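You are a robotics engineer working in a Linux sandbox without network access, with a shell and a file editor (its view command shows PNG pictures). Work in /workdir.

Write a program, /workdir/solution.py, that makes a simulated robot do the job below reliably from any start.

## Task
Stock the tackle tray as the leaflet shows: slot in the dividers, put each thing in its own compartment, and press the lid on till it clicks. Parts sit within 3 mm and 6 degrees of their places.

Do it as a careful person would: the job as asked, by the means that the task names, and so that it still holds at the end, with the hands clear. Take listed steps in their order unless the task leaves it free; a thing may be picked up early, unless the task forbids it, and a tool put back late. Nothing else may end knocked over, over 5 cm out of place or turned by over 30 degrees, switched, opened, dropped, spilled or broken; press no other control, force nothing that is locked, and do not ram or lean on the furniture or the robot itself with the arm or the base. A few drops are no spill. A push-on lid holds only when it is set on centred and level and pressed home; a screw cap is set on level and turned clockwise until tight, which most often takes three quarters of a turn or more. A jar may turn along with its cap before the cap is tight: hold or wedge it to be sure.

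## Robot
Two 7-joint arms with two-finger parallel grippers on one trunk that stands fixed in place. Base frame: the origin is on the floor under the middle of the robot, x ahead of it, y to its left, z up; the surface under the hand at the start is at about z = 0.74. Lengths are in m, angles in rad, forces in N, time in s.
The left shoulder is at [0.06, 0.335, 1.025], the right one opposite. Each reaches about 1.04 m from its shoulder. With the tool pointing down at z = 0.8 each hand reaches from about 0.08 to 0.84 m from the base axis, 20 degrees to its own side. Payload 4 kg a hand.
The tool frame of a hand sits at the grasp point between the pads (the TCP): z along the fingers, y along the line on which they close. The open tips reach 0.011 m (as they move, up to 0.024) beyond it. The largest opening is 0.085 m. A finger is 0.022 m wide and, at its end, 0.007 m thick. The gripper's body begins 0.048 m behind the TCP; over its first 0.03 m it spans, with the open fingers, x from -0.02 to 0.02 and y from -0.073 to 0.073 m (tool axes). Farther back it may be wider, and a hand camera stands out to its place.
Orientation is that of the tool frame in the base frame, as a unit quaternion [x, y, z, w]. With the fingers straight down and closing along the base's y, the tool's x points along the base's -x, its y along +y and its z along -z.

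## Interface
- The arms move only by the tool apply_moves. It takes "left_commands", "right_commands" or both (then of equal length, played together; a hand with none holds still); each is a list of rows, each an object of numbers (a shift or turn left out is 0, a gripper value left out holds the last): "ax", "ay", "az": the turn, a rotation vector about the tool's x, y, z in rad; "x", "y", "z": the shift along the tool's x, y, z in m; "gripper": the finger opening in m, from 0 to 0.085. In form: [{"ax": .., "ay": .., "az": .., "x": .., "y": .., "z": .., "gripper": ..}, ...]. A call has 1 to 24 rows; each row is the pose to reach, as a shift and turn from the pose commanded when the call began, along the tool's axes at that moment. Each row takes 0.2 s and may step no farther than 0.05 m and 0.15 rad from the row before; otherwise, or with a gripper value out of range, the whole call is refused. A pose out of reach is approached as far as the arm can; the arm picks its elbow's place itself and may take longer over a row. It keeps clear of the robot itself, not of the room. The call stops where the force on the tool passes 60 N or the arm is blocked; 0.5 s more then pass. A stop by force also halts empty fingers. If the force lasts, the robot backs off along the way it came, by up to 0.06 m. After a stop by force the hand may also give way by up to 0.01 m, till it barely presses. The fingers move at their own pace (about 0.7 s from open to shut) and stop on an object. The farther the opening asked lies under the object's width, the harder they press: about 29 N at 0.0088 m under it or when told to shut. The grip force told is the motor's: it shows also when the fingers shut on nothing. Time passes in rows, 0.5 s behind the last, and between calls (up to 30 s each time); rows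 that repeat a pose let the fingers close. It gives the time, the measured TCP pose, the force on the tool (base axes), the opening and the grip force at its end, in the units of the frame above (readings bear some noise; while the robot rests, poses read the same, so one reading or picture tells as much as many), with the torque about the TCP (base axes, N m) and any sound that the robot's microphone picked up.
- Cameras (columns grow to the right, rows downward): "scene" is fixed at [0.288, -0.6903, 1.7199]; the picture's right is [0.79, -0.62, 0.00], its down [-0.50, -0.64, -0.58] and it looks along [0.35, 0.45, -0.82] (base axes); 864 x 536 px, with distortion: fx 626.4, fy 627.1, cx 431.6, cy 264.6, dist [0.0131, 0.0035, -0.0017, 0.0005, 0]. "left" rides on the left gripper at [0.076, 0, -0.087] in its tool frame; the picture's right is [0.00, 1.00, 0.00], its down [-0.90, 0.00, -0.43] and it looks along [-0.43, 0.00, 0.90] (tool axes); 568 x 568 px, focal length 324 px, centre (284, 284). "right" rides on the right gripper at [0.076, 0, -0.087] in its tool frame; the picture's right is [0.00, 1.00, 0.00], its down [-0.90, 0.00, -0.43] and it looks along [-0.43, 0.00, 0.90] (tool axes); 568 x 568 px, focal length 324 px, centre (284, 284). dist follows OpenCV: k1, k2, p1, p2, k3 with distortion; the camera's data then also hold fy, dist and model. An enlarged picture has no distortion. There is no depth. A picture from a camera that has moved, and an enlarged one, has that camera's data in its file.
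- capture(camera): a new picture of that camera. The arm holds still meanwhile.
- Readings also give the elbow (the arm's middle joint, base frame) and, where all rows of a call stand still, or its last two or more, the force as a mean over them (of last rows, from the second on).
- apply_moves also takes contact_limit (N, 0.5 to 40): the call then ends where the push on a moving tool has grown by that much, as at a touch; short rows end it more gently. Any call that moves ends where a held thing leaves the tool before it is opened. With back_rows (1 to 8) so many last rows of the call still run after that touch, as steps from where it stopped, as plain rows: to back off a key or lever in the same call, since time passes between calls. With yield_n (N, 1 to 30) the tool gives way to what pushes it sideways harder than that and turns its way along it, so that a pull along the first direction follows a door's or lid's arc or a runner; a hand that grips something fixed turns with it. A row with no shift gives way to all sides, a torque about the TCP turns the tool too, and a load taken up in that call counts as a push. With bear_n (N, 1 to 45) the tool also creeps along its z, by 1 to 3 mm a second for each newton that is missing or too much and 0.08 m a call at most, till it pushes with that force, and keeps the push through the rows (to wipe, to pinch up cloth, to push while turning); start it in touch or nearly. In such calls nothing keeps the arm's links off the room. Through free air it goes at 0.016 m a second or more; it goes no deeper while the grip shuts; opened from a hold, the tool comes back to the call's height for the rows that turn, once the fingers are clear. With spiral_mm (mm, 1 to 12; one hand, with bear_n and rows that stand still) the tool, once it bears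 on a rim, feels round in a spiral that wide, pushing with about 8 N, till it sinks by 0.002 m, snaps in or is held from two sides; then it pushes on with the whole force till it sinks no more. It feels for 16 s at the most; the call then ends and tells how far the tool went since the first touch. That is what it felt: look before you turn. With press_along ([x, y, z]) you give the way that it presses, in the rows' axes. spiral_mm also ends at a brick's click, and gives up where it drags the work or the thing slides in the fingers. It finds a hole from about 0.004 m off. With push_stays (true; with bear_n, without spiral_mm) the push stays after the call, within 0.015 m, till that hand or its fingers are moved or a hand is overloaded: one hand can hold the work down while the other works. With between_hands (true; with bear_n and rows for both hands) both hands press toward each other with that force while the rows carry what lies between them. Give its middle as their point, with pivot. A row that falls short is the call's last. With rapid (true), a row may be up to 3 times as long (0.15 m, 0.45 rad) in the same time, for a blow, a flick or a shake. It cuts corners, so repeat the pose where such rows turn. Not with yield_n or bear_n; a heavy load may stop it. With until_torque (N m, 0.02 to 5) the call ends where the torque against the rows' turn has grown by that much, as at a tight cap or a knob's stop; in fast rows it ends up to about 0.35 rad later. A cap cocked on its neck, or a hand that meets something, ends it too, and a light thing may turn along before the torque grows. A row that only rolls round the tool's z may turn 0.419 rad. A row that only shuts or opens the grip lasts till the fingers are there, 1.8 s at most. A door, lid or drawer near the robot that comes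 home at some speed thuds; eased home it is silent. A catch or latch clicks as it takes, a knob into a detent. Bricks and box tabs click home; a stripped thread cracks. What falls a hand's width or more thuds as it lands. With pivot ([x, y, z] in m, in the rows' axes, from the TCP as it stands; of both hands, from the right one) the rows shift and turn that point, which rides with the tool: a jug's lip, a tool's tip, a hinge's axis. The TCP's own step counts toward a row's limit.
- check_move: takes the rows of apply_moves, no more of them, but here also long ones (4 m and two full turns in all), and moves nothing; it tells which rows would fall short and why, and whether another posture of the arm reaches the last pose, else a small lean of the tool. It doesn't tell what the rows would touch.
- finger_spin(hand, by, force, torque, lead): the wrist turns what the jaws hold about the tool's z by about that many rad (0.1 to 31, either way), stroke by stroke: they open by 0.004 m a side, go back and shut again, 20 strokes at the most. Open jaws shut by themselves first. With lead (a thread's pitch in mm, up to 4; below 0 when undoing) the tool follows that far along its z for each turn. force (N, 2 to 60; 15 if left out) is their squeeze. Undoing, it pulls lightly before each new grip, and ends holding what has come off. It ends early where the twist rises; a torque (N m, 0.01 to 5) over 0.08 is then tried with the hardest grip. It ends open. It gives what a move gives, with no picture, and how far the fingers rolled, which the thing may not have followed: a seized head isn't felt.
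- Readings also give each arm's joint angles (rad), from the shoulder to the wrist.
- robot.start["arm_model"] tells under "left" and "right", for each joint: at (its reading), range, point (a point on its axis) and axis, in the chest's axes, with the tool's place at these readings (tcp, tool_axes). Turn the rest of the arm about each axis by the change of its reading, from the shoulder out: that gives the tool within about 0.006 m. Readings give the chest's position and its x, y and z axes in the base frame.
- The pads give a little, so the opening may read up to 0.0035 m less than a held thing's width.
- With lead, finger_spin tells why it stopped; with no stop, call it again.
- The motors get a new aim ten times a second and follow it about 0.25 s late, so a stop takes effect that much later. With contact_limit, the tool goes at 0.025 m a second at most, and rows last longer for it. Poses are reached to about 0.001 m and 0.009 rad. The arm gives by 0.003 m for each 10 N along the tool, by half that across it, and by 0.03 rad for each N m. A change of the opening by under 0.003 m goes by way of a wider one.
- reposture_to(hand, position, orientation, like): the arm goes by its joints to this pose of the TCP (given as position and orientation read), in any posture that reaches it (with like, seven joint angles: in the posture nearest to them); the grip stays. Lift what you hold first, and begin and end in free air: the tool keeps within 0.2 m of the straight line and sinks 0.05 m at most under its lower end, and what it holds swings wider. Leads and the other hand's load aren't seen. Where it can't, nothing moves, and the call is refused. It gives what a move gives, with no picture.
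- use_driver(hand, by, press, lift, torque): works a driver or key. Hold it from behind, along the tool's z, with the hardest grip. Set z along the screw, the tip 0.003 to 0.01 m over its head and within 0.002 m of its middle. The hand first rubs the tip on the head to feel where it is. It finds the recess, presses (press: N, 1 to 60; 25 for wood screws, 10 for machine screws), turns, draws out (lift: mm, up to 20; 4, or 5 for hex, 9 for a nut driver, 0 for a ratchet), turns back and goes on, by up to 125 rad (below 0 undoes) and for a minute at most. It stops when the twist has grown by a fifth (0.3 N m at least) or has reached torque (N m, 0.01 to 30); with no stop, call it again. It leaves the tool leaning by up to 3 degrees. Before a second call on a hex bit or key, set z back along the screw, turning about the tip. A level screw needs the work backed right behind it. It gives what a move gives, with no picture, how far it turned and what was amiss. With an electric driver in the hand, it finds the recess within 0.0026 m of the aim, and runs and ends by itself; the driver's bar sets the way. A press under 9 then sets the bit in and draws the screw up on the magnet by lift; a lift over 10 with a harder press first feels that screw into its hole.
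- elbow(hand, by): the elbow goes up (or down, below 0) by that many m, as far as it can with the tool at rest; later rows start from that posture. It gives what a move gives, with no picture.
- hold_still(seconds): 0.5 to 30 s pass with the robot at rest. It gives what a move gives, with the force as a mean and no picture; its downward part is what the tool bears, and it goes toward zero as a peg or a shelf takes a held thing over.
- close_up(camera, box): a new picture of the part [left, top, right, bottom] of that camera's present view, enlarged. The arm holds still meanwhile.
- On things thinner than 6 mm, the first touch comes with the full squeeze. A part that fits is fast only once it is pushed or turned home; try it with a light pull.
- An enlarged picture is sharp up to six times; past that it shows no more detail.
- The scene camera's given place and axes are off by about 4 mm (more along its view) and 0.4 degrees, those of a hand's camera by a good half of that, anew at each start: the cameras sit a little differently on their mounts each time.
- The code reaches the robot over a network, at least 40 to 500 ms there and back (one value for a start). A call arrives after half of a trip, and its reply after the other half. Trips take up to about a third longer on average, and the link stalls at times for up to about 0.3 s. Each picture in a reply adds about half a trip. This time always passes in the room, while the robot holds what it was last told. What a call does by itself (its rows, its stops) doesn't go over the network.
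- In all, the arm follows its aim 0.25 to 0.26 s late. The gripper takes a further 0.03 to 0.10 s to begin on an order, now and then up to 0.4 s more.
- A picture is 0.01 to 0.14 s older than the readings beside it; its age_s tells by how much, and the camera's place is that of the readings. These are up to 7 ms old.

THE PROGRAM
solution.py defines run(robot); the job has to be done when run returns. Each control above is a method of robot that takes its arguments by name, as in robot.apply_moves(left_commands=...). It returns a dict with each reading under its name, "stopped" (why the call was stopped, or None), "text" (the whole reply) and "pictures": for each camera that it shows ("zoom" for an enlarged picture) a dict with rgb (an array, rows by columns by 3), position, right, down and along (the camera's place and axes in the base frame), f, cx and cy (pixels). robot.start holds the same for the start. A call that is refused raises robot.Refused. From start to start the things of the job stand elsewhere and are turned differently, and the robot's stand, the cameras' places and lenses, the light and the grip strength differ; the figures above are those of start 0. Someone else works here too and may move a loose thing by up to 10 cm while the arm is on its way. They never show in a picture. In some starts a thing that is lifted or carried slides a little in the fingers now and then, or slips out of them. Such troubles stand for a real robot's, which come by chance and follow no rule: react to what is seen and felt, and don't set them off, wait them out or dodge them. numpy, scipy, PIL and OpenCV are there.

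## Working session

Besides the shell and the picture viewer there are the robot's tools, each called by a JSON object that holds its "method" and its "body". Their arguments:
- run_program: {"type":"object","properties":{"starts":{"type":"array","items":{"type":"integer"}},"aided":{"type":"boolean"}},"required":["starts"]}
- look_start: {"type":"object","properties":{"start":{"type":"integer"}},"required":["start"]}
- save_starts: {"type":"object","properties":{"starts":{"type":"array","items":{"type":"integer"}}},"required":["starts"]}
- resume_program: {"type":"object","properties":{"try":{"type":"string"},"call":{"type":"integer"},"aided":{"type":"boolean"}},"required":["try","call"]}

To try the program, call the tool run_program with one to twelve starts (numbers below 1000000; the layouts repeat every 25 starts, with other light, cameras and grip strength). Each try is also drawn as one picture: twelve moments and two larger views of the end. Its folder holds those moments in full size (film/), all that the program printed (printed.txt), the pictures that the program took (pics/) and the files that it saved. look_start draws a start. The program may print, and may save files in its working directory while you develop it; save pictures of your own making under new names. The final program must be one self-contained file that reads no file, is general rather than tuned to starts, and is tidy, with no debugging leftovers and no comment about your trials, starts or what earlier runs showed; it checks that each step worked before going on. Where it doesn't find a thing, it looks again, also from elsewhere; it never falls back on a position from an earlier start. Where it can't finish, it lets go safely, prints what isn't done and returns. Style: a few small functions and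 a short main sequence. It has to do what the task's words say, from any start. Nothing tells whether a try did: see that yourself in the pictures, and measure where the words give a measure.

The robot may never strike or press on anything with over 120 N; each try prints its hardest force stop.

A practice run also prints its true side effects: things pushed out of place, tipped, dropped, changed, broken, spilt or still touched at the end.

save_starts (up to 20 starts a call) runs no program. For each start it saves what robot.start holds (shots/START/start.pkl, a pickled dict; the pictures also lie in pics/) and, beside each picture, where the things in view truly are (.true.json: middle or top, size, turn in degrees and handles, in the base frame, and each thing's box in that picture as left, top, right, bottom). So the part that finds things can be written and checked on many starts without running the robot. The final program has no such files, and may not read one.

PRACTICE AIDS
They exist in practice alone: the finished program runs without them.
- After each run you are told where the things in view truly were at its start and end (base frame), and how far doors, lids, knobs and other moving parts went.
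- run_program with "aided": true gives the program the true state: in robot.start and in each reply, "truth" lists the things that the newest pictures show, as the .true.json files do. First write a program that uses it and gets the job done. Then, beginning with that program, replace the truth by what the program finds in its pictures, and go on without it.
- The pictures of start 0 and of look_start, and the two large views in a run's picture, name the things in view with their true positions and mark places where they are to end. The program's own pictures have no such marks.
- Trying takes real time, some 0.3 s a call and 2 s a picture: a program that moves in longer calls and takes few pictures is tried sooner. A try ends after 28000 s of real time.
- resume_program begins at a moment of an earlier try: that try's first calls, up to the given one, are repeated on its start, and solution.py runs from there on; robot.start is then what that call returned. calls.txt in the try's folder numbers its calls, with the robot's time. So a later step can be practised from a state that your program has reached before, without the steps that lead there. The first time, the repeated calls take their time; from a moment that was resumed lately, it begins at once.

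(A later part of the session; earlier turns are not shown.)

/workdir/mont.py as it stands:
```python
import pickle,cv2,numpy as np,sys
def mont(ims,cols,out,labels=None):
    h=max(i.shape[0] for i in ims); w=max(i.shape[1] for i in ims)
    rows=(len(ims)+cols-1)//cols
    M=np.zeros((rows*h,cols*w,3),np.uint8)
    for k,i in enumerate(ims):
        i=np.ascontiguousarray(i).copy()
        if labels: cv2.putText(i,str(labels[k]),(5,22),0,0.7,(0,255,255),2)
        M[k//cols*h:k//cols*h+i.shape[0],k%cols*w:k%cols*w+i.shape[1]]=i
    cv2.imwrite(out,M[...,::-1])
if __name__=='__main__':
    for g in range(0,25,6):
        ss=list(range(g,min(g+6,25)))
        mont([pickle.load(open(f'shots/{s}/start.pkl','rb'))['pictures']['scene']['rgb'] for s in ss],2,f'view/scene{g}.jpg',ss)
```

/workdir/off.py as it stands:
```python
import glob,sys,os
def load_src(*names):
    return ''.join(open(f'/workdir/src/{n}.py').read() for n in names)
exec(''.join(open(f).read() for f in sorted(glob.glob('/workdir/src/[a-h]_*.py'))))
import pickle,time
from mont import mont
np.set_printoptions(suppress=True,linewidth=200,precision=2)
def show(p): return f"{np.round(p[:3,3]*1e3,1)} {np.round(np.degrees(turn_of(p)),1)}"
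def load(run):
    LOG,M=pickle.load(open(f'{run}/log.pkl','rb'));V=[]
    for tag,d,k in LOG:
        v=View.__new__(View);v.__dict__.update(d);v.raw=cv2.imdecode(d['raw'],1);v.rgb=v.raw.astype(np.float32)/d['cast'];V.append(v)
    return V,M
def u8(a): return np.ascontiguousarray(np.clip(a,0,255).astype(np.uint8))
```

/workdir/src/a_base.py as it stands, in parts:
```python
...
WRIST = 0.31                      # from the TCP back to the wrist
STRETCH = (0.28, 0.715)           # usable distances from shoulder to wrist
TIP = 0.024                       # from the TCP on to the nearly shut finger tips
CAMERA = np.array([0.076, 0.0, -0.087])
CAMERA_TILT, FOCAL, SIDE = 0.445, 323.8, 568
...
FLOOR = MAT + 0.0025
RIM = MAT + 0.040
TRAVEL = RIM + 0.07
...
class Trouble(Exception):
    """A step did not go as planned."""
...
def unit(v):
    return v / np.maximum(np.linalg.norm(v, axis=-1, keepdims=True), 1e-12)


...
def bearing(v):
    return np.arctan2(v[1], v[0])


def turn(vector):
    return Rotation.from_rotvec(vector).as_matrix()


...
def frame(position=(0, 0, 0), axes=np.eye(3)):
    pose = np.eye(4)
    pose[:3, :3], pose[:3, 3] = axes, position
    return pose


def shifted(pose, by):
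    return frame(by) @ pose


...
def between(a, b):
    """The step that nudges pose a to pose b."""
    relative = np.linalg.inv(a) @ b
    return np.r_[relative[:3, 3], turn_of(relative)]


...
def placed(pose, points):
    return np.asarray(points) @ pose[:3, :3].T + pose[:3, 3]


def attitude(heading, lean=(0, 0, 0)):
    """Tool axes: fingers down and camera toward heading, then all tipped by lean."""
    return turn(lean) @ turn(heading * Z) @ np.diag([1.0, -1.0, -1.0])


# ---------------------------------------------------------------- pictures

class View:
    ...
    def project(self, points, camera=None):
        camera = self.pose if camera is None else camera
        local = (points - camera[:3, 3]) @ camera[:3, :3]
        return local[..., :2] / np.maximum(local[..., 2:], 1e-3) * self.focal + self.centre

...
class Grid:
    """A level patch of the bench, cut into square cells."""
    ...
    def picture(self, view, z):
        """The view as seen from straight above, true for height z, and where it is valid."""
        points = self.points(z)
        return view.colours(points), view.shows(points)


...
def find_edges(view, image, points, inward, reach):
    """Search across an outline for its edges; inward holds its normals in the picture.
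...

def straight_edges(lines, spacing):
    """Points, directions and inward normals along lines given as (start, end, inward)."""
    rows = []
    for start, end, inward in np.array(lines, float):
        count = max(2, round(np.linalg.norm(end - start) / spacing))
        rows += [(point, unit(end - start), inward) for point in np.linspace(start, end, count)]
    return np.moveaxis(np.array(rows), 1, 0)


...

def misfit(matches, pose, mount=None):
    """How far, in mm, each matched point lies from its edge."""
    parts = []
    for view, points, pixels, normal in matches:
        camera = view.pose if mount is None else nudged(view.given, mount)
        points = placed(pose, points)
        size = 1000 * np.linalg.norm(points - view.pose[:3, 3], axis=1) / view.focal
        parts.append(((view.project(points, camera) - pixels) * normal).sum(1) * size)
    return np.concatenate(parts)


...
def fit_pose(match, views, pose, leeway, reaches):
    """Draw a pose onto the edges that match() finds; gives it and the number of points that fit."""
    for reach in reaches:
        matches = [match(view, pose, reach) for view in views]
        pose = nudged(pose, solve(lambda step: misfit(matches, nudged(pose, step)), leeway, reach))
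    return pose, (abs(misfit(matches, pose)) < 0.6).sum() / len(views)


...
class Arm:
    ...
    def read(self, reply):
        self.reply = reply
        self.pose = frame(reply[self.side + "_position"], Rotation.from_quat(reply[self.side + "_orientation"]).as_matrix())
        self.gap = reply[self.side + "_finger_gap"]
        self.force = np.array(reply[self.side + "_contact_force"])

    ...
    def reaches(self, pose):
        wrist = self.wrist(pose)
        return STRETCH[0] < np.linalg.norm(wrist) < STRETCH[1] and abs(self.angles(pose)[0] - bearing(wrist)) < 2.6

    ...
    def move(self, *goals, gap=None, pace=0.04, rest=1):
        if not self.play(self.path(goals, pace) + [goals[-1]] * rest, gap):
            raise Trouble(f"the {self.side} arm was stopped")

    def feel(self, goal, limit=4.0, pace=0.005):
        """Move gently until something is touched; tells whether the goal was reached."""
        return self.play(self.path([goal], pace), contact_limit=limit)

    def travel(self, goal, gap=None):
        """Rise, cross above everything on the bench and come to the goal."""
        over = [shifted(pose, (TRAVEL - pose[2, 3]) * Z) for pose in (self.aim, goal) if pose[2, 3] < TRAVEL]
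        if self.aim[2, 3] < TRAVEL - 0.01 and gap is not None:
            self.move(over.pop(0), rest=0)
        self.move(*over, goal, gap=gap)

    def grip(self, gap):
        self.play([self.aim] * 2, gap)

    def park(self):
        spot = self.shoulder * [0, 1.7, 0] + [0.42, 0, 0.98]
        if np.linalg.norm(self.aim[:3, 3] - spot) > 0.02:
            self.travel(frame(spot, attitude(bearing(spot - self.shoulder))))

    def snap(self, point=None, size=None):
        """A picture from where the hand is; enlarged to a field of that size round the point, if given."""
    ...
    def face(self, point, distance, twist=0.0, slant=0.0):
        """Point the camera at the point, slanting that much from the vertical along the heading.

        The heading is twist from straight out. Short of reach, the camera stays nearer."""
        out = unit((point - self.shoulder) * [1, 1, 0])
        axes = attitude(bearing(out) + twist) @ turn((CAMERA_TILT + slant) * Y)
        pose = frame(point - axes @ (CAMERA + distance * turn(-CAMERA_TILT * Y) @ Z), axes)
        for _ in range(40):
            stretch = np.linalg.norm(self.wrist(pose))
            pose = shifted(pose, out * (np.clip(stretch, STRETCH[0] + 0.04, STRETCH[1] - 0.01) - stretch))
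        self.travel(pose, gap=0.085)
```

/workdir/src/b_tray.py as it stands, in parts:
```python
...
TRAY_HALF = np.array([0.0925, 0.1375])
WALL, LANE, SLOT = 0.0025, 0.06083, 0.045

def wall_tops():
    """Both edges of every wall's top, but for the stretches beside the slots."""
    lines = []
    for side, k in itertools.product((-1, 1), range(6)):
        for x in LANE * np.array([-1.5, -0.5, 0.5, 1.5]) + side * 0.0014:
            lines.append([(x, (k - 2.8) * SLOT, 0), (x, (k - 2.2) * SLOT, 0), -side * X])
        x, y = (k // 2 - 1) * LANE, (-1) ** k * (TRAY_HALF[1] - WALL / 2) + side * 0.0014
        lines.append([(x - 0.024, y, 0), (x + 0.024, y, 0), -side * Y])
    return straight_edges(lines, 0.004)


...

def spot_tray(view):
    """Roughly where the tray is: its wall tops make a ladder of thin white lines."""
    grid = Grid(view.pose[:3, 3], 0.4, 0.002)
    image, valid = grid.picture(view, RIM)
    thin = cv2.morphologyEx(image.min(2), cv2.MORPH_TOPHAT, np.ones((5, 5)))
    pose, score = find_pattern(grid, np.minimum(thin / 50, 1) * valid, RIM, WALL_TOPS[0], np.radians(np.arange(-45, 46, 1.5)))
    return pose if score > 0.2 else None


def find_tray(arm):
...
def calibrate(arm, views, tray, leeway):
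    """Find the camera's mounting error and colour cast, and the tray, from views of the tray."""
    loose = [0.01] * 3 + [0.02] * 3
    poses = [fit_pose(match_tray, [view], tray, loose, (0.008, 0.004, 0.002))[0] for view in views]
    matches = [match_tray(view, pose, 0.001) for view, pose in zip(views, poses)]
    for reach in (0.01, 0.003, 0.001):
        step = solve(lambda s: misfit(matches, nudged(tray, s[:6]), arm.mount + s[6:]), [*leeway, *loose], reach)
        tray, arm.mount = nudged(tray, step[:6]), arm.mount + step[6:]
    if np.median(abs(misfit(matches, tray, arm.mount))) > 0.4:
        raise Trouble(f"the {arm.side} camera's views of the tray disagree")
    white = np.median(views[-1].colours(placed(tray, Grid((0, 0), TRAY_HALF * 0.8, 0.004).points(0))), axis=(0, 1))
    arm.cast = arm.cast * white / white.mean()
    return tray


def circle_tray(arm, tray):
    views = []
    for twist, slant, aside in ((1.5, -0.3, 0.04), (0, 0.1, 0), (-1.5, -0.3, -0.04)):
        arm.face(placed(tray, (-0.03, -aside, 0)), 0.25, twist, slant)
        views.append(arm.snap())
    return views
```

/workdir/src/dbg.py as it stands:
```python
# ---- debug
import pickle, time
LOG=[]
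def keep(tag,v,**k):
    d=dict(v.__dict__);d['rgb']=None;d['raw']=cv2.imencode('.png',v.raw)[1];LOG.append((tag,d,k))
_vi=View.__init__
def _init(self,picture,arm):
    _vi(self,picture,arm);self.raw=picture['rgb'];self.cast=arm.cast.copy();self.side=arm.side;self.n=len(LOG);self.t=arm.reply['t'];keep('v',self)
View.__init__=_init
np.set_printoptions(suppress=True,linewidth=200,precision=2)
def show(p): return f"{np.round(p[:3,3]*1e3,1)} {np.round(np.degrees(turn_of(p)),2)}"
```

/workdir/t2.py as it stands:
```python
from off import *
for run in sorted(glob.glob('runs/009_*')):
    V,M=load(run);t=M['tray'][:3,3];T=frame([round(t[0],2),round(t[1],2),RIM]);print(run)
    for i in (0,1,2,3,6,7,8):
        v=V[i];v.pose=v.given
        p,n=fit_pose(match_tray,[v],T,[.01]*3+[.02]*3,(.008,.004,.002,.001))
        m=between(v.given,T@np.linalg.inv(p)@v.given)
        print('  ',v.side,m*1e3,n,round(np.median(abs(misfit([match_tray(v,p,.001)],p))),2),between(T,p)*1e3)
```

View /workdir/view/a.jpg

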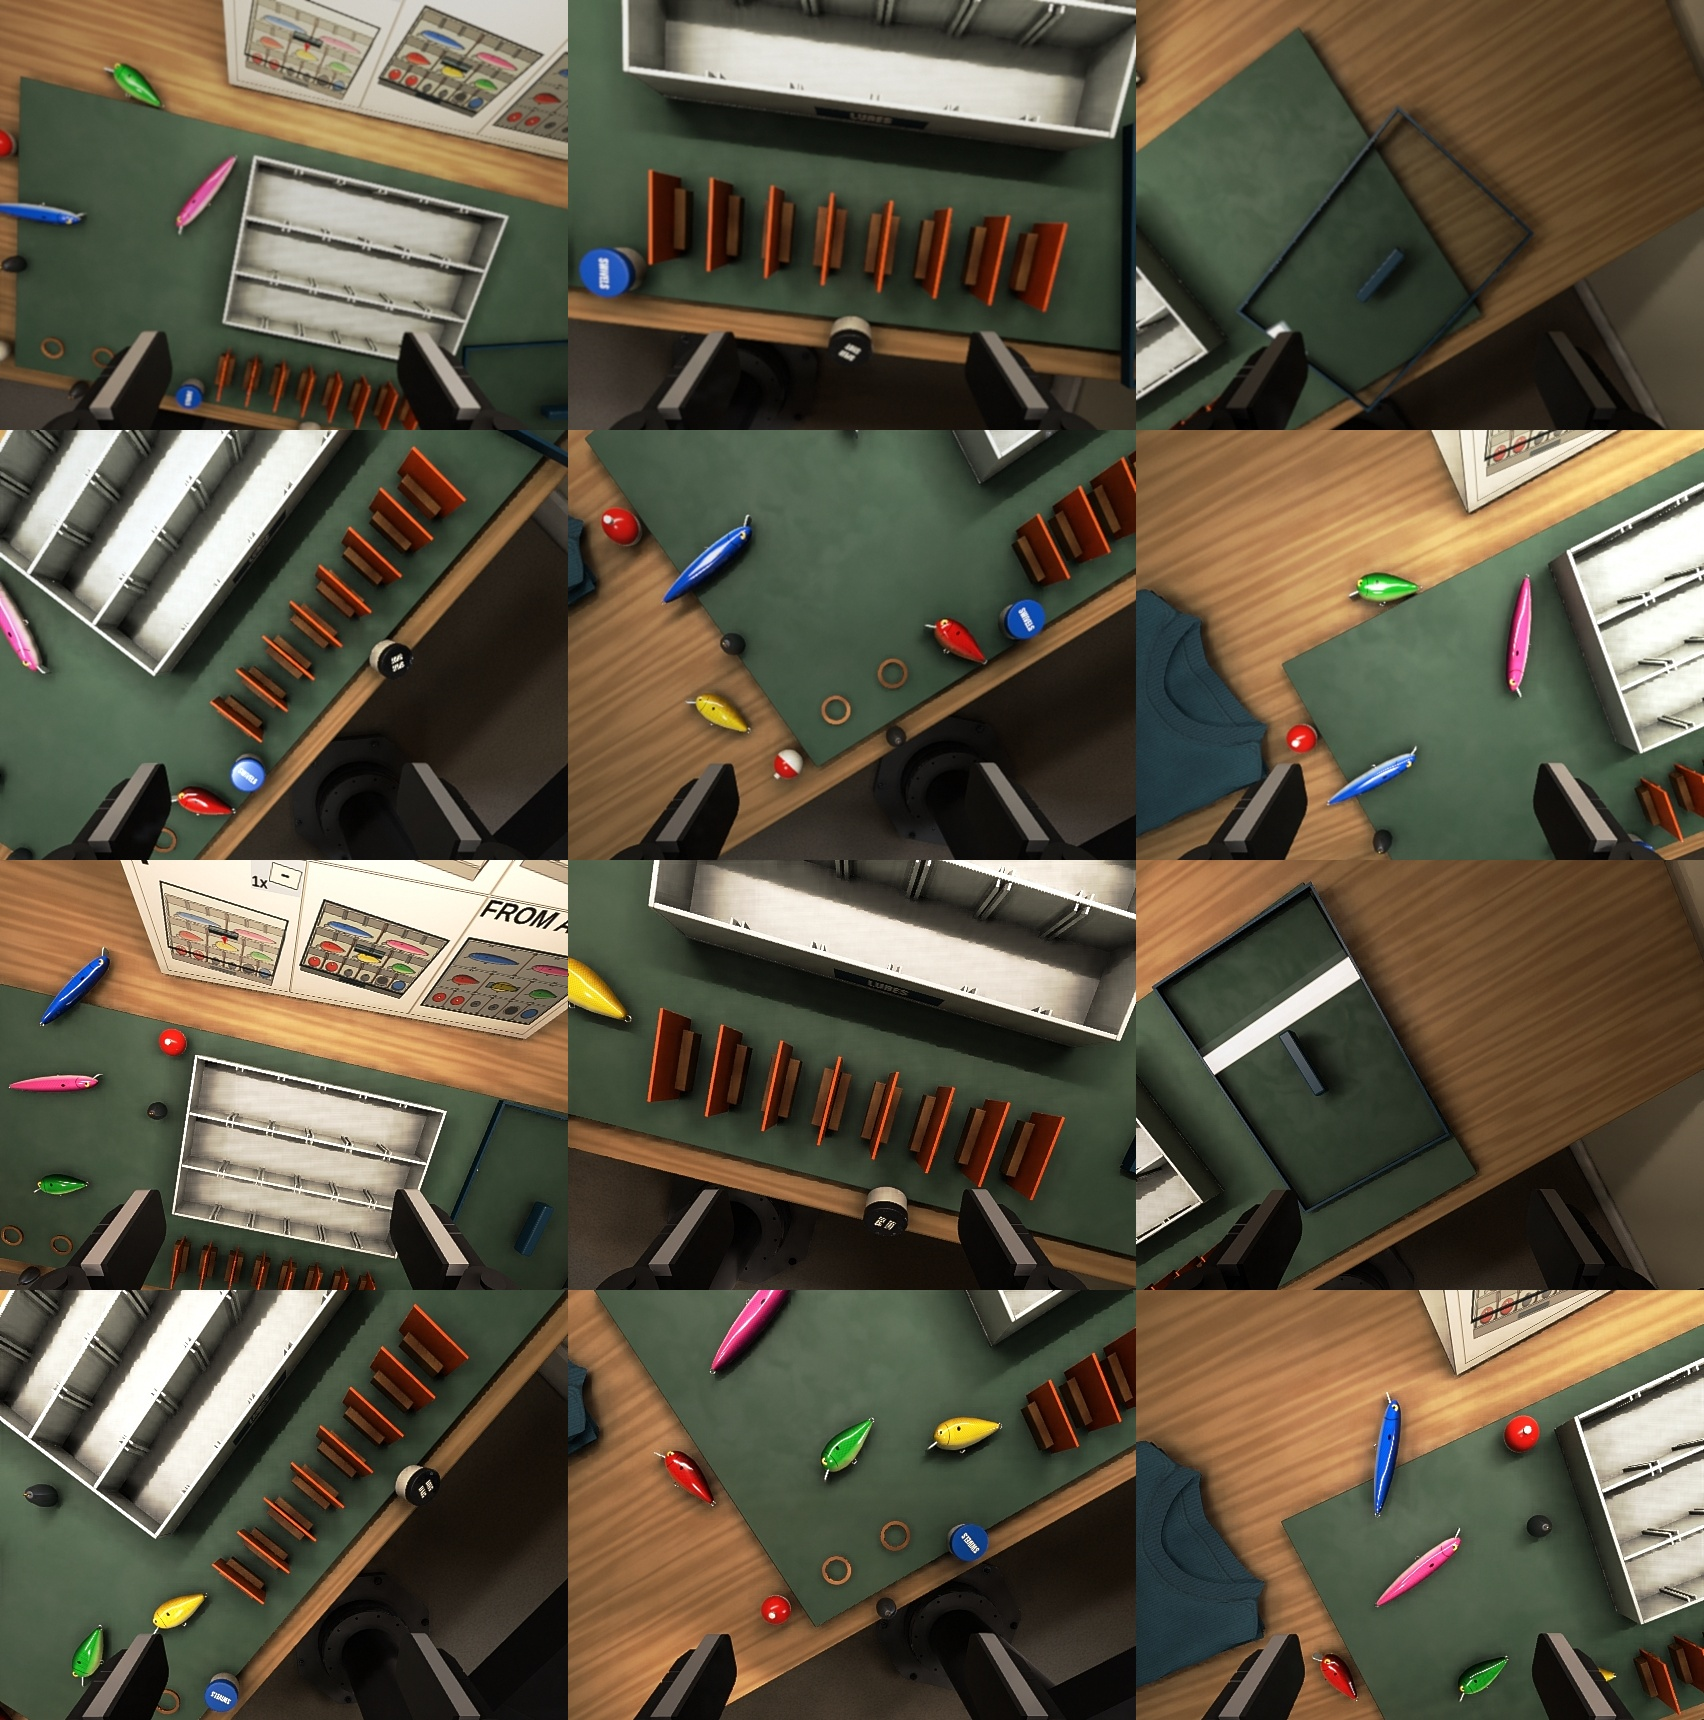

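```bash
cd /workdir; python3 - <<'E'
import re
s=open('src/a_base.py').read()
a=s.index('def straight_edges');b=s.index('def misfit')
s=s[:a]+'''def along_lines(lines, spacing):
    """Points along lines given as (start, end), and the lines' directions there."""
    rows = []
    for start, end in np.array(lines, float):
        count = max(2, round(np.linalg.norm(end - start) / spacing))
        rows += [(point, unit(end - start)) for point in np.linspace(start, end, count)]
    return np.moveaxis(np.array(rows), 1, 0)


def match_strips(view, image, pose, strips, width, reach, least):
    """Pair the middles of level, bright strips with the picture: (view, points, pixels, normals)."""
    points, along = strips
    aside = np.cross(Z, along) * width / 2
    here = view.project(placed(pose, points))
    normal = unit(view.project(placed(pose, points + 1e-3 * along)) - here)[:, ::-1] * [1, -1]
    (one, rise), (other, fall) = (find_edges(view, image, placed(pose, points - k * aside), k * normal, reach) for k in (1, -1))
    expected = ((view.project(placed(pose, points + 2 * aside)) - here) * normal).sum(1)
    good = (np.minimum(rise, fall) > least) & (abs(((other - one) * normal).sum(1) - expected) < 1.5 + 0.3 * expected)
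    return view, points[good], (one + other)[good] / 2, normal[good]


def outline(view, pose, shape, count=100):
    """Points evenly round a convex shape's silhouette, and the inward normals in the picture."""
    pixels = view.project(placed(pose, shape))
    hull = cv2.convexHull(pixels.astype(np.float32), returnPoints=False)[:, 0]
    hull = np.r_[hull, hull[0]]
    sides = np.diff(pixels[hull], axis=0)
    run = np.r_[0, np.cumsum(np.linalg.norm(sides, axis=1))]
    at = (np.arange(count) + 0.5) / count * run[-1]
    points = np.stack([np.interp(at, run, shape[hull, k]) for k in range(3)], 1)
    return points, unit(sides[np.searchsorted(run, at) - 1])[:, ::-1] * [-1, 1]


def match_outline(view, image, pose, shape, reach, least):
    points, normal = outline(view, pose, shape)
    pixels, strength = find_edges(view, image, placed(pose, points), normal, reach)
    return view, points[strength > least], pixels[strength > least], normal[strength > least]


'''+s[b:]
s=s.replace('''# ---------------------------------------------------------------- pictures
''','''def box(low, high):
    return np.array(list(itertools.product(*zip(low, high))), float)


# ---------------------------------------------------------------- pictures
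''')
a=s.index('        The heading is twist from straight out')
s=s[:a]+'''        The heading is twist from straight out. Where reach demands it, the hand leans."""
        out = unit((point - self.shoulder) * [1, 1, 0])
        for lean in sorted(np.arange(-1.2, 0.6, 0.04), key=abs):
            axes = turn(lean * np.cross(Z, out)) @ attitude(bearing(out) + twist) @ turn((CAMERA_TILT + slant) * Y)
            pose = frame(point - axes @ (CAMERA + distance * turn(-CAMERA_TILT * Y) @ Z), axes)
            pose[2, 3] = max(pose[2, 3], TRAVEL)
            if self.reaches(pose):
                return self.travel(pose, gap=0.085)
        raise Trouble(f"the {self.side} arm cannot look there")


'''
s=s.replace('STRETCH = (0.28, 0.715)','STRETCH = (0.30, 0.715)')
open('src/a_base.py','w').write(s)
s=open('src/b_tray.py').read()
a=s.index('def wall_tops');b=s.index('def spot_tray')
s=s[:a].rstrip()+'''
WALLS_X, ENDS_Y = LANE * np.array([-1.5, -0.5, 0.5, 1.5]), (TRAY_HALF[1] - WALL / 2) * np.array([-1, 1])
WALL_TOPS = along_lines([[(x, (k + 0.2) * SLOT, 0), (x, (k + 0.8) * SLOT, 0)] for x in WALLS_X for k in range(-3, 3)]
                        + [[(x - 0.024, y, 0), (x + 0.024, y, 0)] for x in (-LANE, 0, LANE) for y in ENDS_Y], 0.004)
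RIB_TOPS = along_lines([[(x + side * 0.0255, y, -0.001), (x + side * 0.028, y, -0.001)] for x in (-LANE, 0, LANE)
                        for side in (-1, 1) for y in np.add.outer(SLOT * np.arange(-2, 3), [-0.0032, 0.0032]).flat], 1)
LEVEL = np.array([0.01, 0.01, 0, 0, 0, 0.05])


def match_tray(view, pose, reach):
    grey = view.rgb.mean(2)
    walls = match_strips(view, grey, pose, WALL_TOPS, WALL, reach, 4)
    if reach > 0.0025:
        return walls
    ribs = match_strips(view, grey, pose, RIB_TOPS, 0.0013, reach, 4)
    return view, *(np.concatenate(pair) for pair in zip(walls[1:], ribs[1:]))


'''+s[b:]
a=s.index('def circle_tray')
s=s[:a]+'''def circle_tray(arm, tray):
    views = []
    for twist, slant, y in ((1.4, -0.3, 0.07), (0, -0.3, -0.07), (0, 0.2, 0.07), (-1.4, -0.3, 0.07)):
        point = placed(tray, (-0.02, y, 0))
        arm.face(point, 0.2, twist, slant)
        views.append(arm.snap(point, 0.2))
    return views


'''
s=s.replace("Grid((0, 0), TRAY_HALF * 0.8, 0.004)","Grid((0, 0.07), 0.05, 0.004)")
open('src/b_tray.py','w').write(s)
E
cat > src/c_div.py <<'E'
# ---------------------------------------------------------------- dividers

DIVIDER_HALF = np.array([0.02865, 0.001, 0.017])
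DIVIDER = box(-DIVIDER_HALF, DIVIDER_HALF)
SLOTS = [(-1, 2), (-1, 1), (0, 1), (-1, 0), (1, 0), (-1, -1), (0, -1), (-1, -2)]      # lane, slot


def orange(rgb):
    red, green, blue = np.moveaxis(cv2.GaussianBlur(rgb, (0, 0), 0.8), -1, 0)
    return ((red > 2.0 * green + 4) & (red > 2.5 * blue)).astype(np.float32)


def match_divider(view, pose, reach):
    if reach > 0.001:
        return match_outline(view, orange(view.rgb), pose, DIVIDER, reach, 0.15)
    return match_outline(view, view.rgb, pose, DIVIDER, reach, 4)


E
cat > src/x_div.py <<'E'
def run(robot):
  M={}
  try:
    left,right=Arm(robot,'left'),Arm(robot,'right')
    left.park()
    tray,v=find_tray(right)
    tray=calibrate(right,circle_tray(right,tray),tray,LEVEL);print('tray',show(tray),right.mount*1e3,right.cast)
    M['tray']=tray
    right.park()
    t2=calibrate(left,circle_tray(left,tray),tray,LEVEL);print('left tray',show(t2),left.mount*1e3,left.cast)
    left.face(tray[:3,3],.42,-1.35-bearing(tray[:3,3]-left.shoulder),.95);print(left.reply['left_joint angles'])
    D=[frame(placed(tray,(-.17,.126-.036*k,-.023))) for k in range(8)]
    for k,(d,(lane,slot)) in enumerate(zip(D,SLOTS)):
        goal=tray@frame((lane*LANE,slot*SLOT,FLOOR+.017-RIM))
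        for lean in np.arange(0,.5,.03):
            A=attitude(0,-lean*Y);hold=frame([0,0,.003]-TIP*A[:,2],A)
            if right.reaches(shifted(goal@hold,.06*Z)):break
        g=d@hold
        right.travel(shifted(g,.05*Z),gap=.016)
        if k==0:
            right.snap();left.snap(right.pose[:3,3]+.03*Z,.16)
        r=right.feel(g);right.grip(0);print(k,lean,r,right.gap,right.force,right.reply['right_gripper_force'])
        right.travel(shifted(goal@hold,.0415*Z))
        vr=right.snap();vl=left.snap(goal[:3,3]+.03*Z,.13)
        tr=[fit_pose(match_tray,[v],tray,LEVEL,(.002,.001)) for v in (vr,vl)]
        for t,n in tr: print('   tray',between(tray,t)*1e3,n)
        tray=tr[0][0];goal=tray@frame((lane*LANE,slot*SLOT,FLOOR+.017-RIM))
        vl.pose=tray@np.linalg.inv(tr[1][0])@vl.pose
        e=right.pose@np.linalg.inv(hold)
        p,n=fit_pose(match_divider,[vl],e,[.005,.0001,.005,.002,.1,.002],(.004,.002,.0006,.0006))
        print('   div',between(e,p)*1e3,n,'off',between(goal,p)*1e3)
        seat=goal@np.linalg.inv(p)@right.aim
        right.move(shifted(seat,.0395*Z))
        r=right.feel(shifted(seat,.033*Z),3,.001);print('   enter',r,right.force,between(seat,right.pose)*1e3,right.reply['stopped'])
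        r=right.feel(shifted(seat,-.002*Z),5,.003);print('   seat',r,right.force,between(seat,right.pose)*1e3,[l for l in right.reply['text'].split('\n') if 'sound' in l or 'hear' in l])
        right.grip(.012);right.move(shifted(seat,.05*Z))
    right.move(frame(placed(tray,(0,0,.08)),attitude(1.57)),gap=.034);left.face(right.pose[:3,3],.42,-1.57-bearing(tray[:3,3]-left.shoulder),1.15);M['other']=right.pose
    right.move(frame(placed(tray,(0,0,.2)),attitude(1.57)),gap=.034);M['other']=right.pose;left.snap(right.pose[:3,3]+.02*Z,.1);right.snap()
    right.move(frame(placed(tray,(0,0,.12)),attitude(0)),gap=.034);M['other2']=right.pose;left.snap(right.pose[:3,3]+.1*Z,.3)
    right.face(tray[:3,3],.3);right.snap()
  finally:
    pickle.dump((LOG,M),open('log.pkl','wb'))
E
cat src/[a-h]_*.py src/dbg.py src/x_div.py > solution.py; python3 t2.py | head -8
```

```text
runs/009_start16
   right [-0.37  1.05  0.38 -0.18  0.91 -0.91] 284.0 0.12 [ 1.07  0.18  0.04  0.67 -0.04 -1.11]
   right [-0.41  1.25  0.92 -1.2   3.85 -0.11] 281.0 0.06 [-0.41  1.74  0.38  1.38  3.59 -1.24]
   right [-0.02  1.04  0.75  0.25  1.1  -0.4 ] 251.0 0.05 [ 0.87  0.33  0.84  1.11  0.35 -0.29]
   right [-0.15  0.57  0.52 -1.53 -1.3  -1.31] 278.0 0.07 [-0.26 -1.17  0.26 -1.86  1.24 -0.86]
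   left [-1.84 -0.06  1.7  -1.47  7.11  3.28] 82.0 0.07 [0.8  0.61 0.04 6.99 3.7  1.  ]
   left [0.01 0.78 0.13 2.87 1.1  1.54] 271.0 0.04 [0.24 0.21 0.09 2.72 1.33 1.64]
   left [0.4  0.5  0.44 0.72 0.65 0.29] 74.0 0.05 [ 0.17 -0.68  0.45  0.1  -1.    0.08]
```

{"method": "run_program", "body": {"starts": [16,26]}}

```text
start 16: the program ran to its end; ended at 213 s after 129 calls; force stops 0; side effects: none; picture: runs/010_start16/film.png
truly, at the start (base frame, m): divider middle [0.52, -0.154, 0.767], turned 0.0 degrees; divider middle [0.52, -0.19, 0.767], turned 0.0 degrees; divider middle [0.52, -0.226, 0.767], turned 0.0 degrees; divider middle [0.52, -0.262, 0.767], turned 0.0 degrees; divider middle [0.52, -0.298, 0.767], turned 0.0 degrees; divider middle [0.52, -0.334, 0.767], turned 0.0 degrees; divider middle [0.52, -0.37, 0.767], turned 0.0 degrees; divider middle [0.52, -0.406, 0.767], turned 0.0 degrees; blue minnow lure middle [0.67, 0.09, 0.758], turned 94.0 degrees; pink minnow lure middle [0.732, -0.092, 0.758], turned -30.0 degrees; red crankbait middle [0.496, -0.061, 0.759], turned -160.0 degrees; yellow crankbait middle [0.561, 0.167, 0.749], turned -158.0 degrees; green crankbait middle [0.829, 0.0, 0.749], turned -117.0 degrees; round bobber middle [0.737, 0.137, 0.756], turned -163.0 degrees; round bobber middle [0.48, 0.142, 0.754], turned 22.0 degrees; bell sinker middle [0.604, 0.115, 0.762], turned -179.0 degrees
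truly, at the end (base frame, m): divider middle [0.627, -0.191, 0.771], turned 0.0 degrees; divider middle [0.626, -0.236, 0.771], turned 0.0 degrees; divider middle [0.688, -0.235, 0.771], turned 0.0 degrees; divider middle [0.622, -0.312, 0.755], turned -85.0 degrees; divider middle [0.748, -0.28, 0.771], turned 1.0 degrees; divider middle [0.627, -0.326, 0.773], turned 1.0 degrees; divider middle [0.684, -0.325, 0.786], turned -2.0 degrees; divider middle [0.623, -0.373, 0.755], turned 80.0 degrees; blue minnow lure middle [0.67, 0.09, 0.758], turned 94.0 degrees; pink minnow lure middle [0.732, -0.092, 0.758], turned -30.0 degrees; red crankbait middle [0.496, -0.061, 0.759], turned -160.0 degrees; yellow crankbait middle [0.561, 0.167, 0.749], turned -158.0 degrees; green crankbait middle [0.829, 0.0, 0.749], turned -117.0 degrees; round bobber middle [0.737, 0.137, 0.756], turned -163.0 degrees; round bobber middle [0.48, 0.142, 0.754], turned 22.0 degrees; bell sinker middle [0.604, 0.115, 0.762], turned -179.0 degrees
ow's line, as far along as the tool got
   seat False [ 0.2 -0.6 -0.6] [ 0.5  -0.31 -0.16  2.14 -2.05  1.45] []
3 0.0 True 0.002 [ 0.1 -0.8  0.9] 21.3
   tray [-0.88  0.7   0.    0.    0.    2.74] 147.0
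   tray [-0.09  1.93  0.    0.    0.    3.58] 113.0
   div [-0.3  -0.11 -0.68 -2.08 -1.87  1.22] 80.0 off [-1.39  0.46 40.42 -6.08  0.15 -3.15]
   enter False [-1.  -0.1  0.5] [  0.09  -0.32 -37.42  -2.1    3.89   4.77] stopped in row 6 (right hand): the force on the tool changed by as much as was asked; the commanded pose now lies on the row's line, as far along as the tool got
   seat False [ 1.1 -0.3  1. ] [  0.59  -0.32 -37.42  -2.1    3.89   4.77] []
4 0.0 True 0.002 [0.2 1.  1.2] 21.0
   tray [-0.27 -0.27  0.    0.    0.   -0.22] 51.0
   tray [0.47 1.09 0.   0.   0.   1.25] 86.0
   div [ 2.17 -0.09  0.81 -2.9  -7.24 -1.56] 78.0 off [ 0.01  1.78 41.09 -0.87 -1.25  0.28]
   enter True [-0.4 -0.2  1.2] [ -1.36  -1.54 -32.49  -0.85  -2.75  -1.9 ] None
   seat False [-0.1  0.   0.2] [-1.23 -0.42 -0.79  1.16 -4.74 -1.9 ] []
5 0.0 True 0.002 [0.7 0.3 0.4] 20.8
   tray [ 0.84 -0.2   0.    0.    0.   -0.51] 147.0
   tray [1.68 0.82 0.   0.   0.   0.11] 93.0
   div [-1.84 -0.09 -1.15  0.62  6.43 -0.69] 82.0 off [-1.13 -0.42 39.95  0.6   4.43  1.66]
   enter True [0.4 0.5 0.2] [  0.62   0.04 -34.15  -1.4   -2.44  -3.5 ] None
   seat False [ 0.1  0.2 -1.1] [ 0.38  0.52 -2.95  0.6  -2.43 -3.5 ] []
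6 0.0 True 0.002 [ 0.9 -0.1  0. ] 21.0
   tray [-0.46  0.22  0.    0.    0.   -1.5 ] 126.0
   tray [ 0.43  1.65  0.    0.    0.   -0.49] 115.0
   div [-0.14 -0.11  0.04  0.53  3.56 -2.43] 74.0 off [ 3.51 -0.51 43.04 -1.47 -0.43 -6.59]
   enter False [-0.7  1.  -0.5] [ -0.09  -0.13 -38.94  -3.49   2.41   4.24] stopped in row 5 (right hand): the force on the tool changed by as much as was asked; the commanded pose now lies on the row's line, as far along as the tool got
   seat False [0.1 0.4 0.7] [  0.42  -0.32 -39.04  -3.51   4.41   4.24] []
7 0.0 True 0.0017 [0.  0.8 1. ] 20.7
   tray [-0.09  0.44  0.    0.    0.   -0.  ] 112.0
   tray [1.   1.54 0.   0.   0.   2.69] 70.0
   div [ 0.7  -0.1   0.23  0.7  -3.65 -0.27] 88.0 off [ 3.48 -1.68 41.03  4.73  0.34  5.57]
   enter False [0.  0.  0.5] [  0.72  -0.1  -37.24   2.72   1.65  -3.4 ] stopped in row 6 (right hand): the force on the tool changed by as much as was asked; the commanded pose now lies on the row's line, as far along as the tool got
   seat False [-0.1 -0.1  0.2] [  0.42  -0.3  -37.24   2.72   1.65  -3.4 ] []

start 26: the program crashed; ended at 205 s after 122 calls; force stops 0; side effects: none; picture: runs/010_start26/film.png
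truly, at the start (base frame, m): divider middle [0.57, -0.054, 0.767], turned 0.0 degrees; divider middle [0.57, -0.09, 0.767], turned 0.0 degrees; divider middle [0.57, -0.126, 0.767], turned 0.0 degrees; divider middle [0.57, -0.162, 0.767], turned 0.0 degrees; divider middle [0.57, -0.198, 0.767], turned 0.0 degrees; divider middle [0.57, -0.234, 0.767], turned 0.0 degrees; divider middle [0.57, -0.27, 0.767], turned 0.0 degrees; divider middle [0.57, -0.306, 0.767], turned 0.0 degrees; blue minnow lure middle [0.852, 0.137, 0.758], turned 94.0 degrees; pink minnow lure middle [0.812, 0.041, 0.758], turned 157.0 degrees; red crankbait middle [0.671, 0.149, 0.759], turned 65.0 degrees; yellow crankbait middle [0.685, 0.035, 0.759], turned 0.0 degrees; green crankbait middle [0.919, 0.092, 0.749], turned 84.0 degrees; round bobber middle [0.564, 0.199, 0.766], turned -153.0 degrees; round bobber middle [0.551, 0.249, 0.756], turned 178.0 degrees; bell sinker middle [0.535, 0.004, 0.762], turned 165.0 degrees
truly, at the end (base frame, m): divider middle [0.681, -0.094, 0.771], turned 0.0 degrees; divider middle [0.681, -0.139, 0.771], turned 0.0 degrees; divider middle [0.741, -0.139, 0.771], turned 0.0 degrees; divider middle [0.681, -0.184, 0.771], turned 0.0 degrees; divider middle [0.802, -0.183, 0.771], turned 0.0 degrees; divider middle [0.681, -0.228, 0.771], turned 0.0 degrees; divider middle [0.742, -0.228, 0.771], turned 0.0 degrees; divider middle [0.681, -0.273, 0.771], turned 0.0 degrees; blue minnow lure middle [0.852, 0.137, 0.758], turned 94.0 degrees; pink minnow lure middle [0.812, 0.041, 0.758], turned 157.0 degrees; red crankbait middle [0.671, 0.149, 0.759], turned 65.0 degrees; yellow crankbait middle [0.685, 0.035, 0.759], turned 0.0 degrees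; green crankbait middle [0.919, 0.092, 0.749], turned 84.0 degrees; round bobber middle [0.564, 0.199, 0.766], turned -153.0 degrees; round bobber middle [0.551, 0.249, 0.756], turned 178.0 degrees; bell sinker middle [0.535, 0.004, 0.762], turned 165.0 degrees
0.8 -0.8  0.8] [  0.25  -0.76 -32.84   2.29  -1.36   5.58] None
   seat False [-0.5  0.5  1.2] [ 0.62 -0.24 -1.34  2.29 -1.36  5.58] []
4 0.18 True 0.0022 [-0.2  0.2  0.1] 24.4
   tray [ 0.33  0.62  0.    0.    0.   -0.76] 61.0
   tray [1.43 0.5  0.   0.   0.   0.25] 82.0
   div [ -0.11  -0.04   1.11  -1.56 -10.79  -1.88] 72.0 off [-0.67 -0.88 42.09 -3.88 -9.04  6.12]
   enter True [ 0.2 -0.3  1.4] [  4.84  -0.39 -32.19  -0.35   1.29  -7.91] None
   seat False [-0.5 -0.1  1.1] [ 0.08 -0.57 -2.26 -0.35  1.29 -7.91] []
5 0.0 True 0.002 [ 0.  -2.   0.2] 24.4
   tray [ 0.55 -0.6   0.    0.    0.    0.65] 144.0
   tray [0.91 0.76 0.   0.   0.   1.92] 90.0
   div [ -0.    -0.13   0.32  -1.94 -13.51   0.45] 83.0 off [ -0.8    0.92  42.42   2.02 -11.5   -4.05]
   enter True [ 0.3  0.2 -0.2] [ -1.05  -0.91 -33.22   2.05  -2.5    7.86] None
   seat False [ 0.  -0.4  0.3] [ 0.1  -0.27 -3.12  2.05 -2.5   7.86] []
6 0.0 True 0.0022 [-0.8 -0.4 -0.2] 24.3
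   tray [-0.1  -0.13  0.    0.    0.    1.16] 126.0
   tray [0.61 0.4  0.   0.   0.   2.01] 114.0
   div [-0.59 -0.14  0.42 -1.19 -7.38 -1.76] 88.0 off [-0.46  0.44 42.42 -5.17 -9.39  2.61]
   enter True [0.6 1.3 0. ] [ -0.6   -0.81 -33.12   0.82  -0.62  -0.13] None
   seat False [-0.2 -0.8 -0.3] [-0.01 -0.46 -2.82 -1.18 -0.61 -0.13] []
7 0.0 True 0.0018 [0.1 0.4 0. ] 24.9
   tray [ 0.29 -0.43  0.    0.    0.   -0.63] 114.0
   tray [0.72 0.74 0.   0.   0.   0.13] 82.0
   div [ -0.01  -0.04   0.67   2.59 -11.48   1.19] 86.0 off [-1.19 -0.   42.37  2.62 -9.47  8.18]
   enter True [-0.8 -0.1 -0.2] [ -0.93  -0.1  -31.98  -1.45  -4.51  -6.54] None
   seat False [-0.4 -0.2  0.3] [-0.35  0.01 -2.28 -1.41  1.49 -4.53] []
Traceback (most recent call last):
  File "solution.py", line 494, in run
    right.move(frame(placed(tray,(0,0,.2)),attitude(1.57)),gap=.034);M['other']=right.pose;left.snap(right.pose[:3,3]+.02*Z,.1);right.snap()
    ~~~~~~~~~~^^^^^^^^^^^^^^^^^^^^^^^^^^^^^^^^^^^^^^^^^^^^^^^^^^^^^^
  File "solution.py", line 317, in move
    if not self.play(self.path(goals, pace) + [goals[-1]] * rest, gap):
           ~~~~~~~~~^^^^^^^^^^^^^^^^^^^^^^^^^^^^^^^^^^^^^^^^^^^^^^^^^^
  File "solution.py", line 311, in play
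    raise Trouble(f"the {self.side} arm fell short")
<run_path>.Trouble: the right arm fell short
```

```bash
cd /workdir; head -21 runs/010_start16/printed.txt | cut -c1-130; head -15 runs/010_start26/printed.txt | cut -c1-130; cat > t3.py <<'E'
from off import *
V,M=load('runs/010_start16');print(len(V),show(M['other']),show(M['other2']))
ids=[10,17,18,27,28,29]
mont([V[i].raw for i in ids],3,'view/a.jpg',ids)
E
python3 t3.py
```

```text
tray [ 689.7 -279.8  790. ] [0.   0.   0.07] [-0.92  1.19  0.88  0.46  3.27 -1.67] [1.07 1.04 0.89]
left tray [ 690.  -279.7  790. ] [ 0.    0.   -0.01] [-0.02  0.88  0.29  1.71  0.11  1.48] [1.03 1.05 0.93]
[-0.534, 1.534, -1.395, 1.621, -0.014, 0.258, 1.606]
0 0.0 True 0.0017 [-0.1 -0.2  0.2] 20.5
   tray [ 0.1  -0.16  0.    0.    0.   -0.25] 115.0
   tray [1.06 1.23 0.   0.   0.   1.55] 84.0
   div [-0.17 -0.23 -1.22 -3.09 -2.54  2.29] 83.0 off [-0.93  1.22 41.18 -3.09 -4.54 -0.75]
   enter True [0.3 1.1 0.2] [ -1.11  -0.21 -32.78   2.92  -1.45   4.02] None
   seat False [ 0.5 -0.9  2. ] [-0.58  0.78 -2.59  2.92 -1.45  4.02] []
1 0.0 True 0.0018 [0.4 0.6 0.5] 21.0
   tray [ 0.12 -1.    0.    0.    0.    2.32] 147.0
   tray [0.93 0.13 0.   0.   0.   3.85] 93.0
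   div [-1.46 -0.03  1.23 -2.84 -2.02 -1.14] 83.0 off [ 1.81  1.49 43.04 -8.84 -0.02  3.51]
   enter True [ 0.3 -0.1 -0.3] [  0.14  -0.06 -32.64  -0.84   0.05  -0.48] None
   seat False [0.8 0.1 0.6] [ 0.04 -0.28 -1.84 -0.84 -1.95 -0.47] []
2 0.0 True 0.002 [ 0.7 -0.9  0.2] 20.3
   tray [-2.01  0.47  0.    0.    0.    4.28] 122.0
   tray [-1.31  1.45  0.    0.    0.    5.57] 108.0
   div [-0.23 -0.16  0.06 -1.87  2.09 -2.45] 69.0 off [ 2.71 -0.57 40.16 -5.87  0.1  -4.09]
   enter False [-0.6 -0.5 -1. ] [ -0.2   -0.32 -36.06  -1.89   5.91  -6.58] stopped in row 6 (right hand): the force on the tool c
   seat False [ 0.2 -0.6 -0.6] [ 0.5  -0.31 -0.16  2.14 -2.05  1.45] []
tray [ 740.1 -180.3  790. ] [ 0.    0.   -0.26] [ 0.33 -1.73  4.31 -3.25  4.49  1.24] [1.05 1.01 0.94]
left tray [ 739.6 -179.7  790. ] [ 0.    0.   -0.36] [ 1.18  0.51  3.61 -0.76 -1.35  6.82] [1.03 1.03 0.93]
[-0.642, 1.491, -1.318, 1.417, -0.159, 0.588, 1.735]
0 0.0 True 0.002 [ 0.2 -0.1  1.2] 24.7
   tray [-0.84 -0.39  0.    0.    0.    0.91] 116.0
   tray [0.16 1.14 0.   0.   0.   3.13] 85.0
   div [ -0.93  -0.2    1.    -5.92 -15.85  -0.69] 81.0 off [ -0.25   0.86  42.    -5.9  -11.86   2.94]
   enter True [0.6 0.9 0.3] [ -1.28  -0.02 -32.21   0.08  -0.15  -1.47] None
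   seat False [-0.8 -0.5  0.7] [-0.31  0.56 -1.42 -1.91 -0.14  0.54] []
1 0.0 True 0.0019 [ 0.  -0.5  0.3] 24.3
   tray [ 0.05 -1.45  0.    0.    0.    2.24] 143.0
   tray [ 0.95 -0.04  0.    0.    0.    4.15] 102.0
   div [ -0.64  -0.15   0.45  -5.98 -15.76   3.31] 85.0 off [ -1.14   1.9   42.34  -1.97 -15.76   4.65]
   enter True [-0.4  0.3  0.3] [ -0.43  -0.79 -33.16   4.02  -0.25  -2.3 ] None
   seat False [-1.1 -0.3  1.3] [ 0.16 -0.43 -2.37  4.02 -0.25 -2.3 ] []
31 [ 687.7 -278.8  990.5] [-127.4 -127.     0.5] [ 687.1 -280.1  909.7] [179.8  -0.2  -0.4]
```

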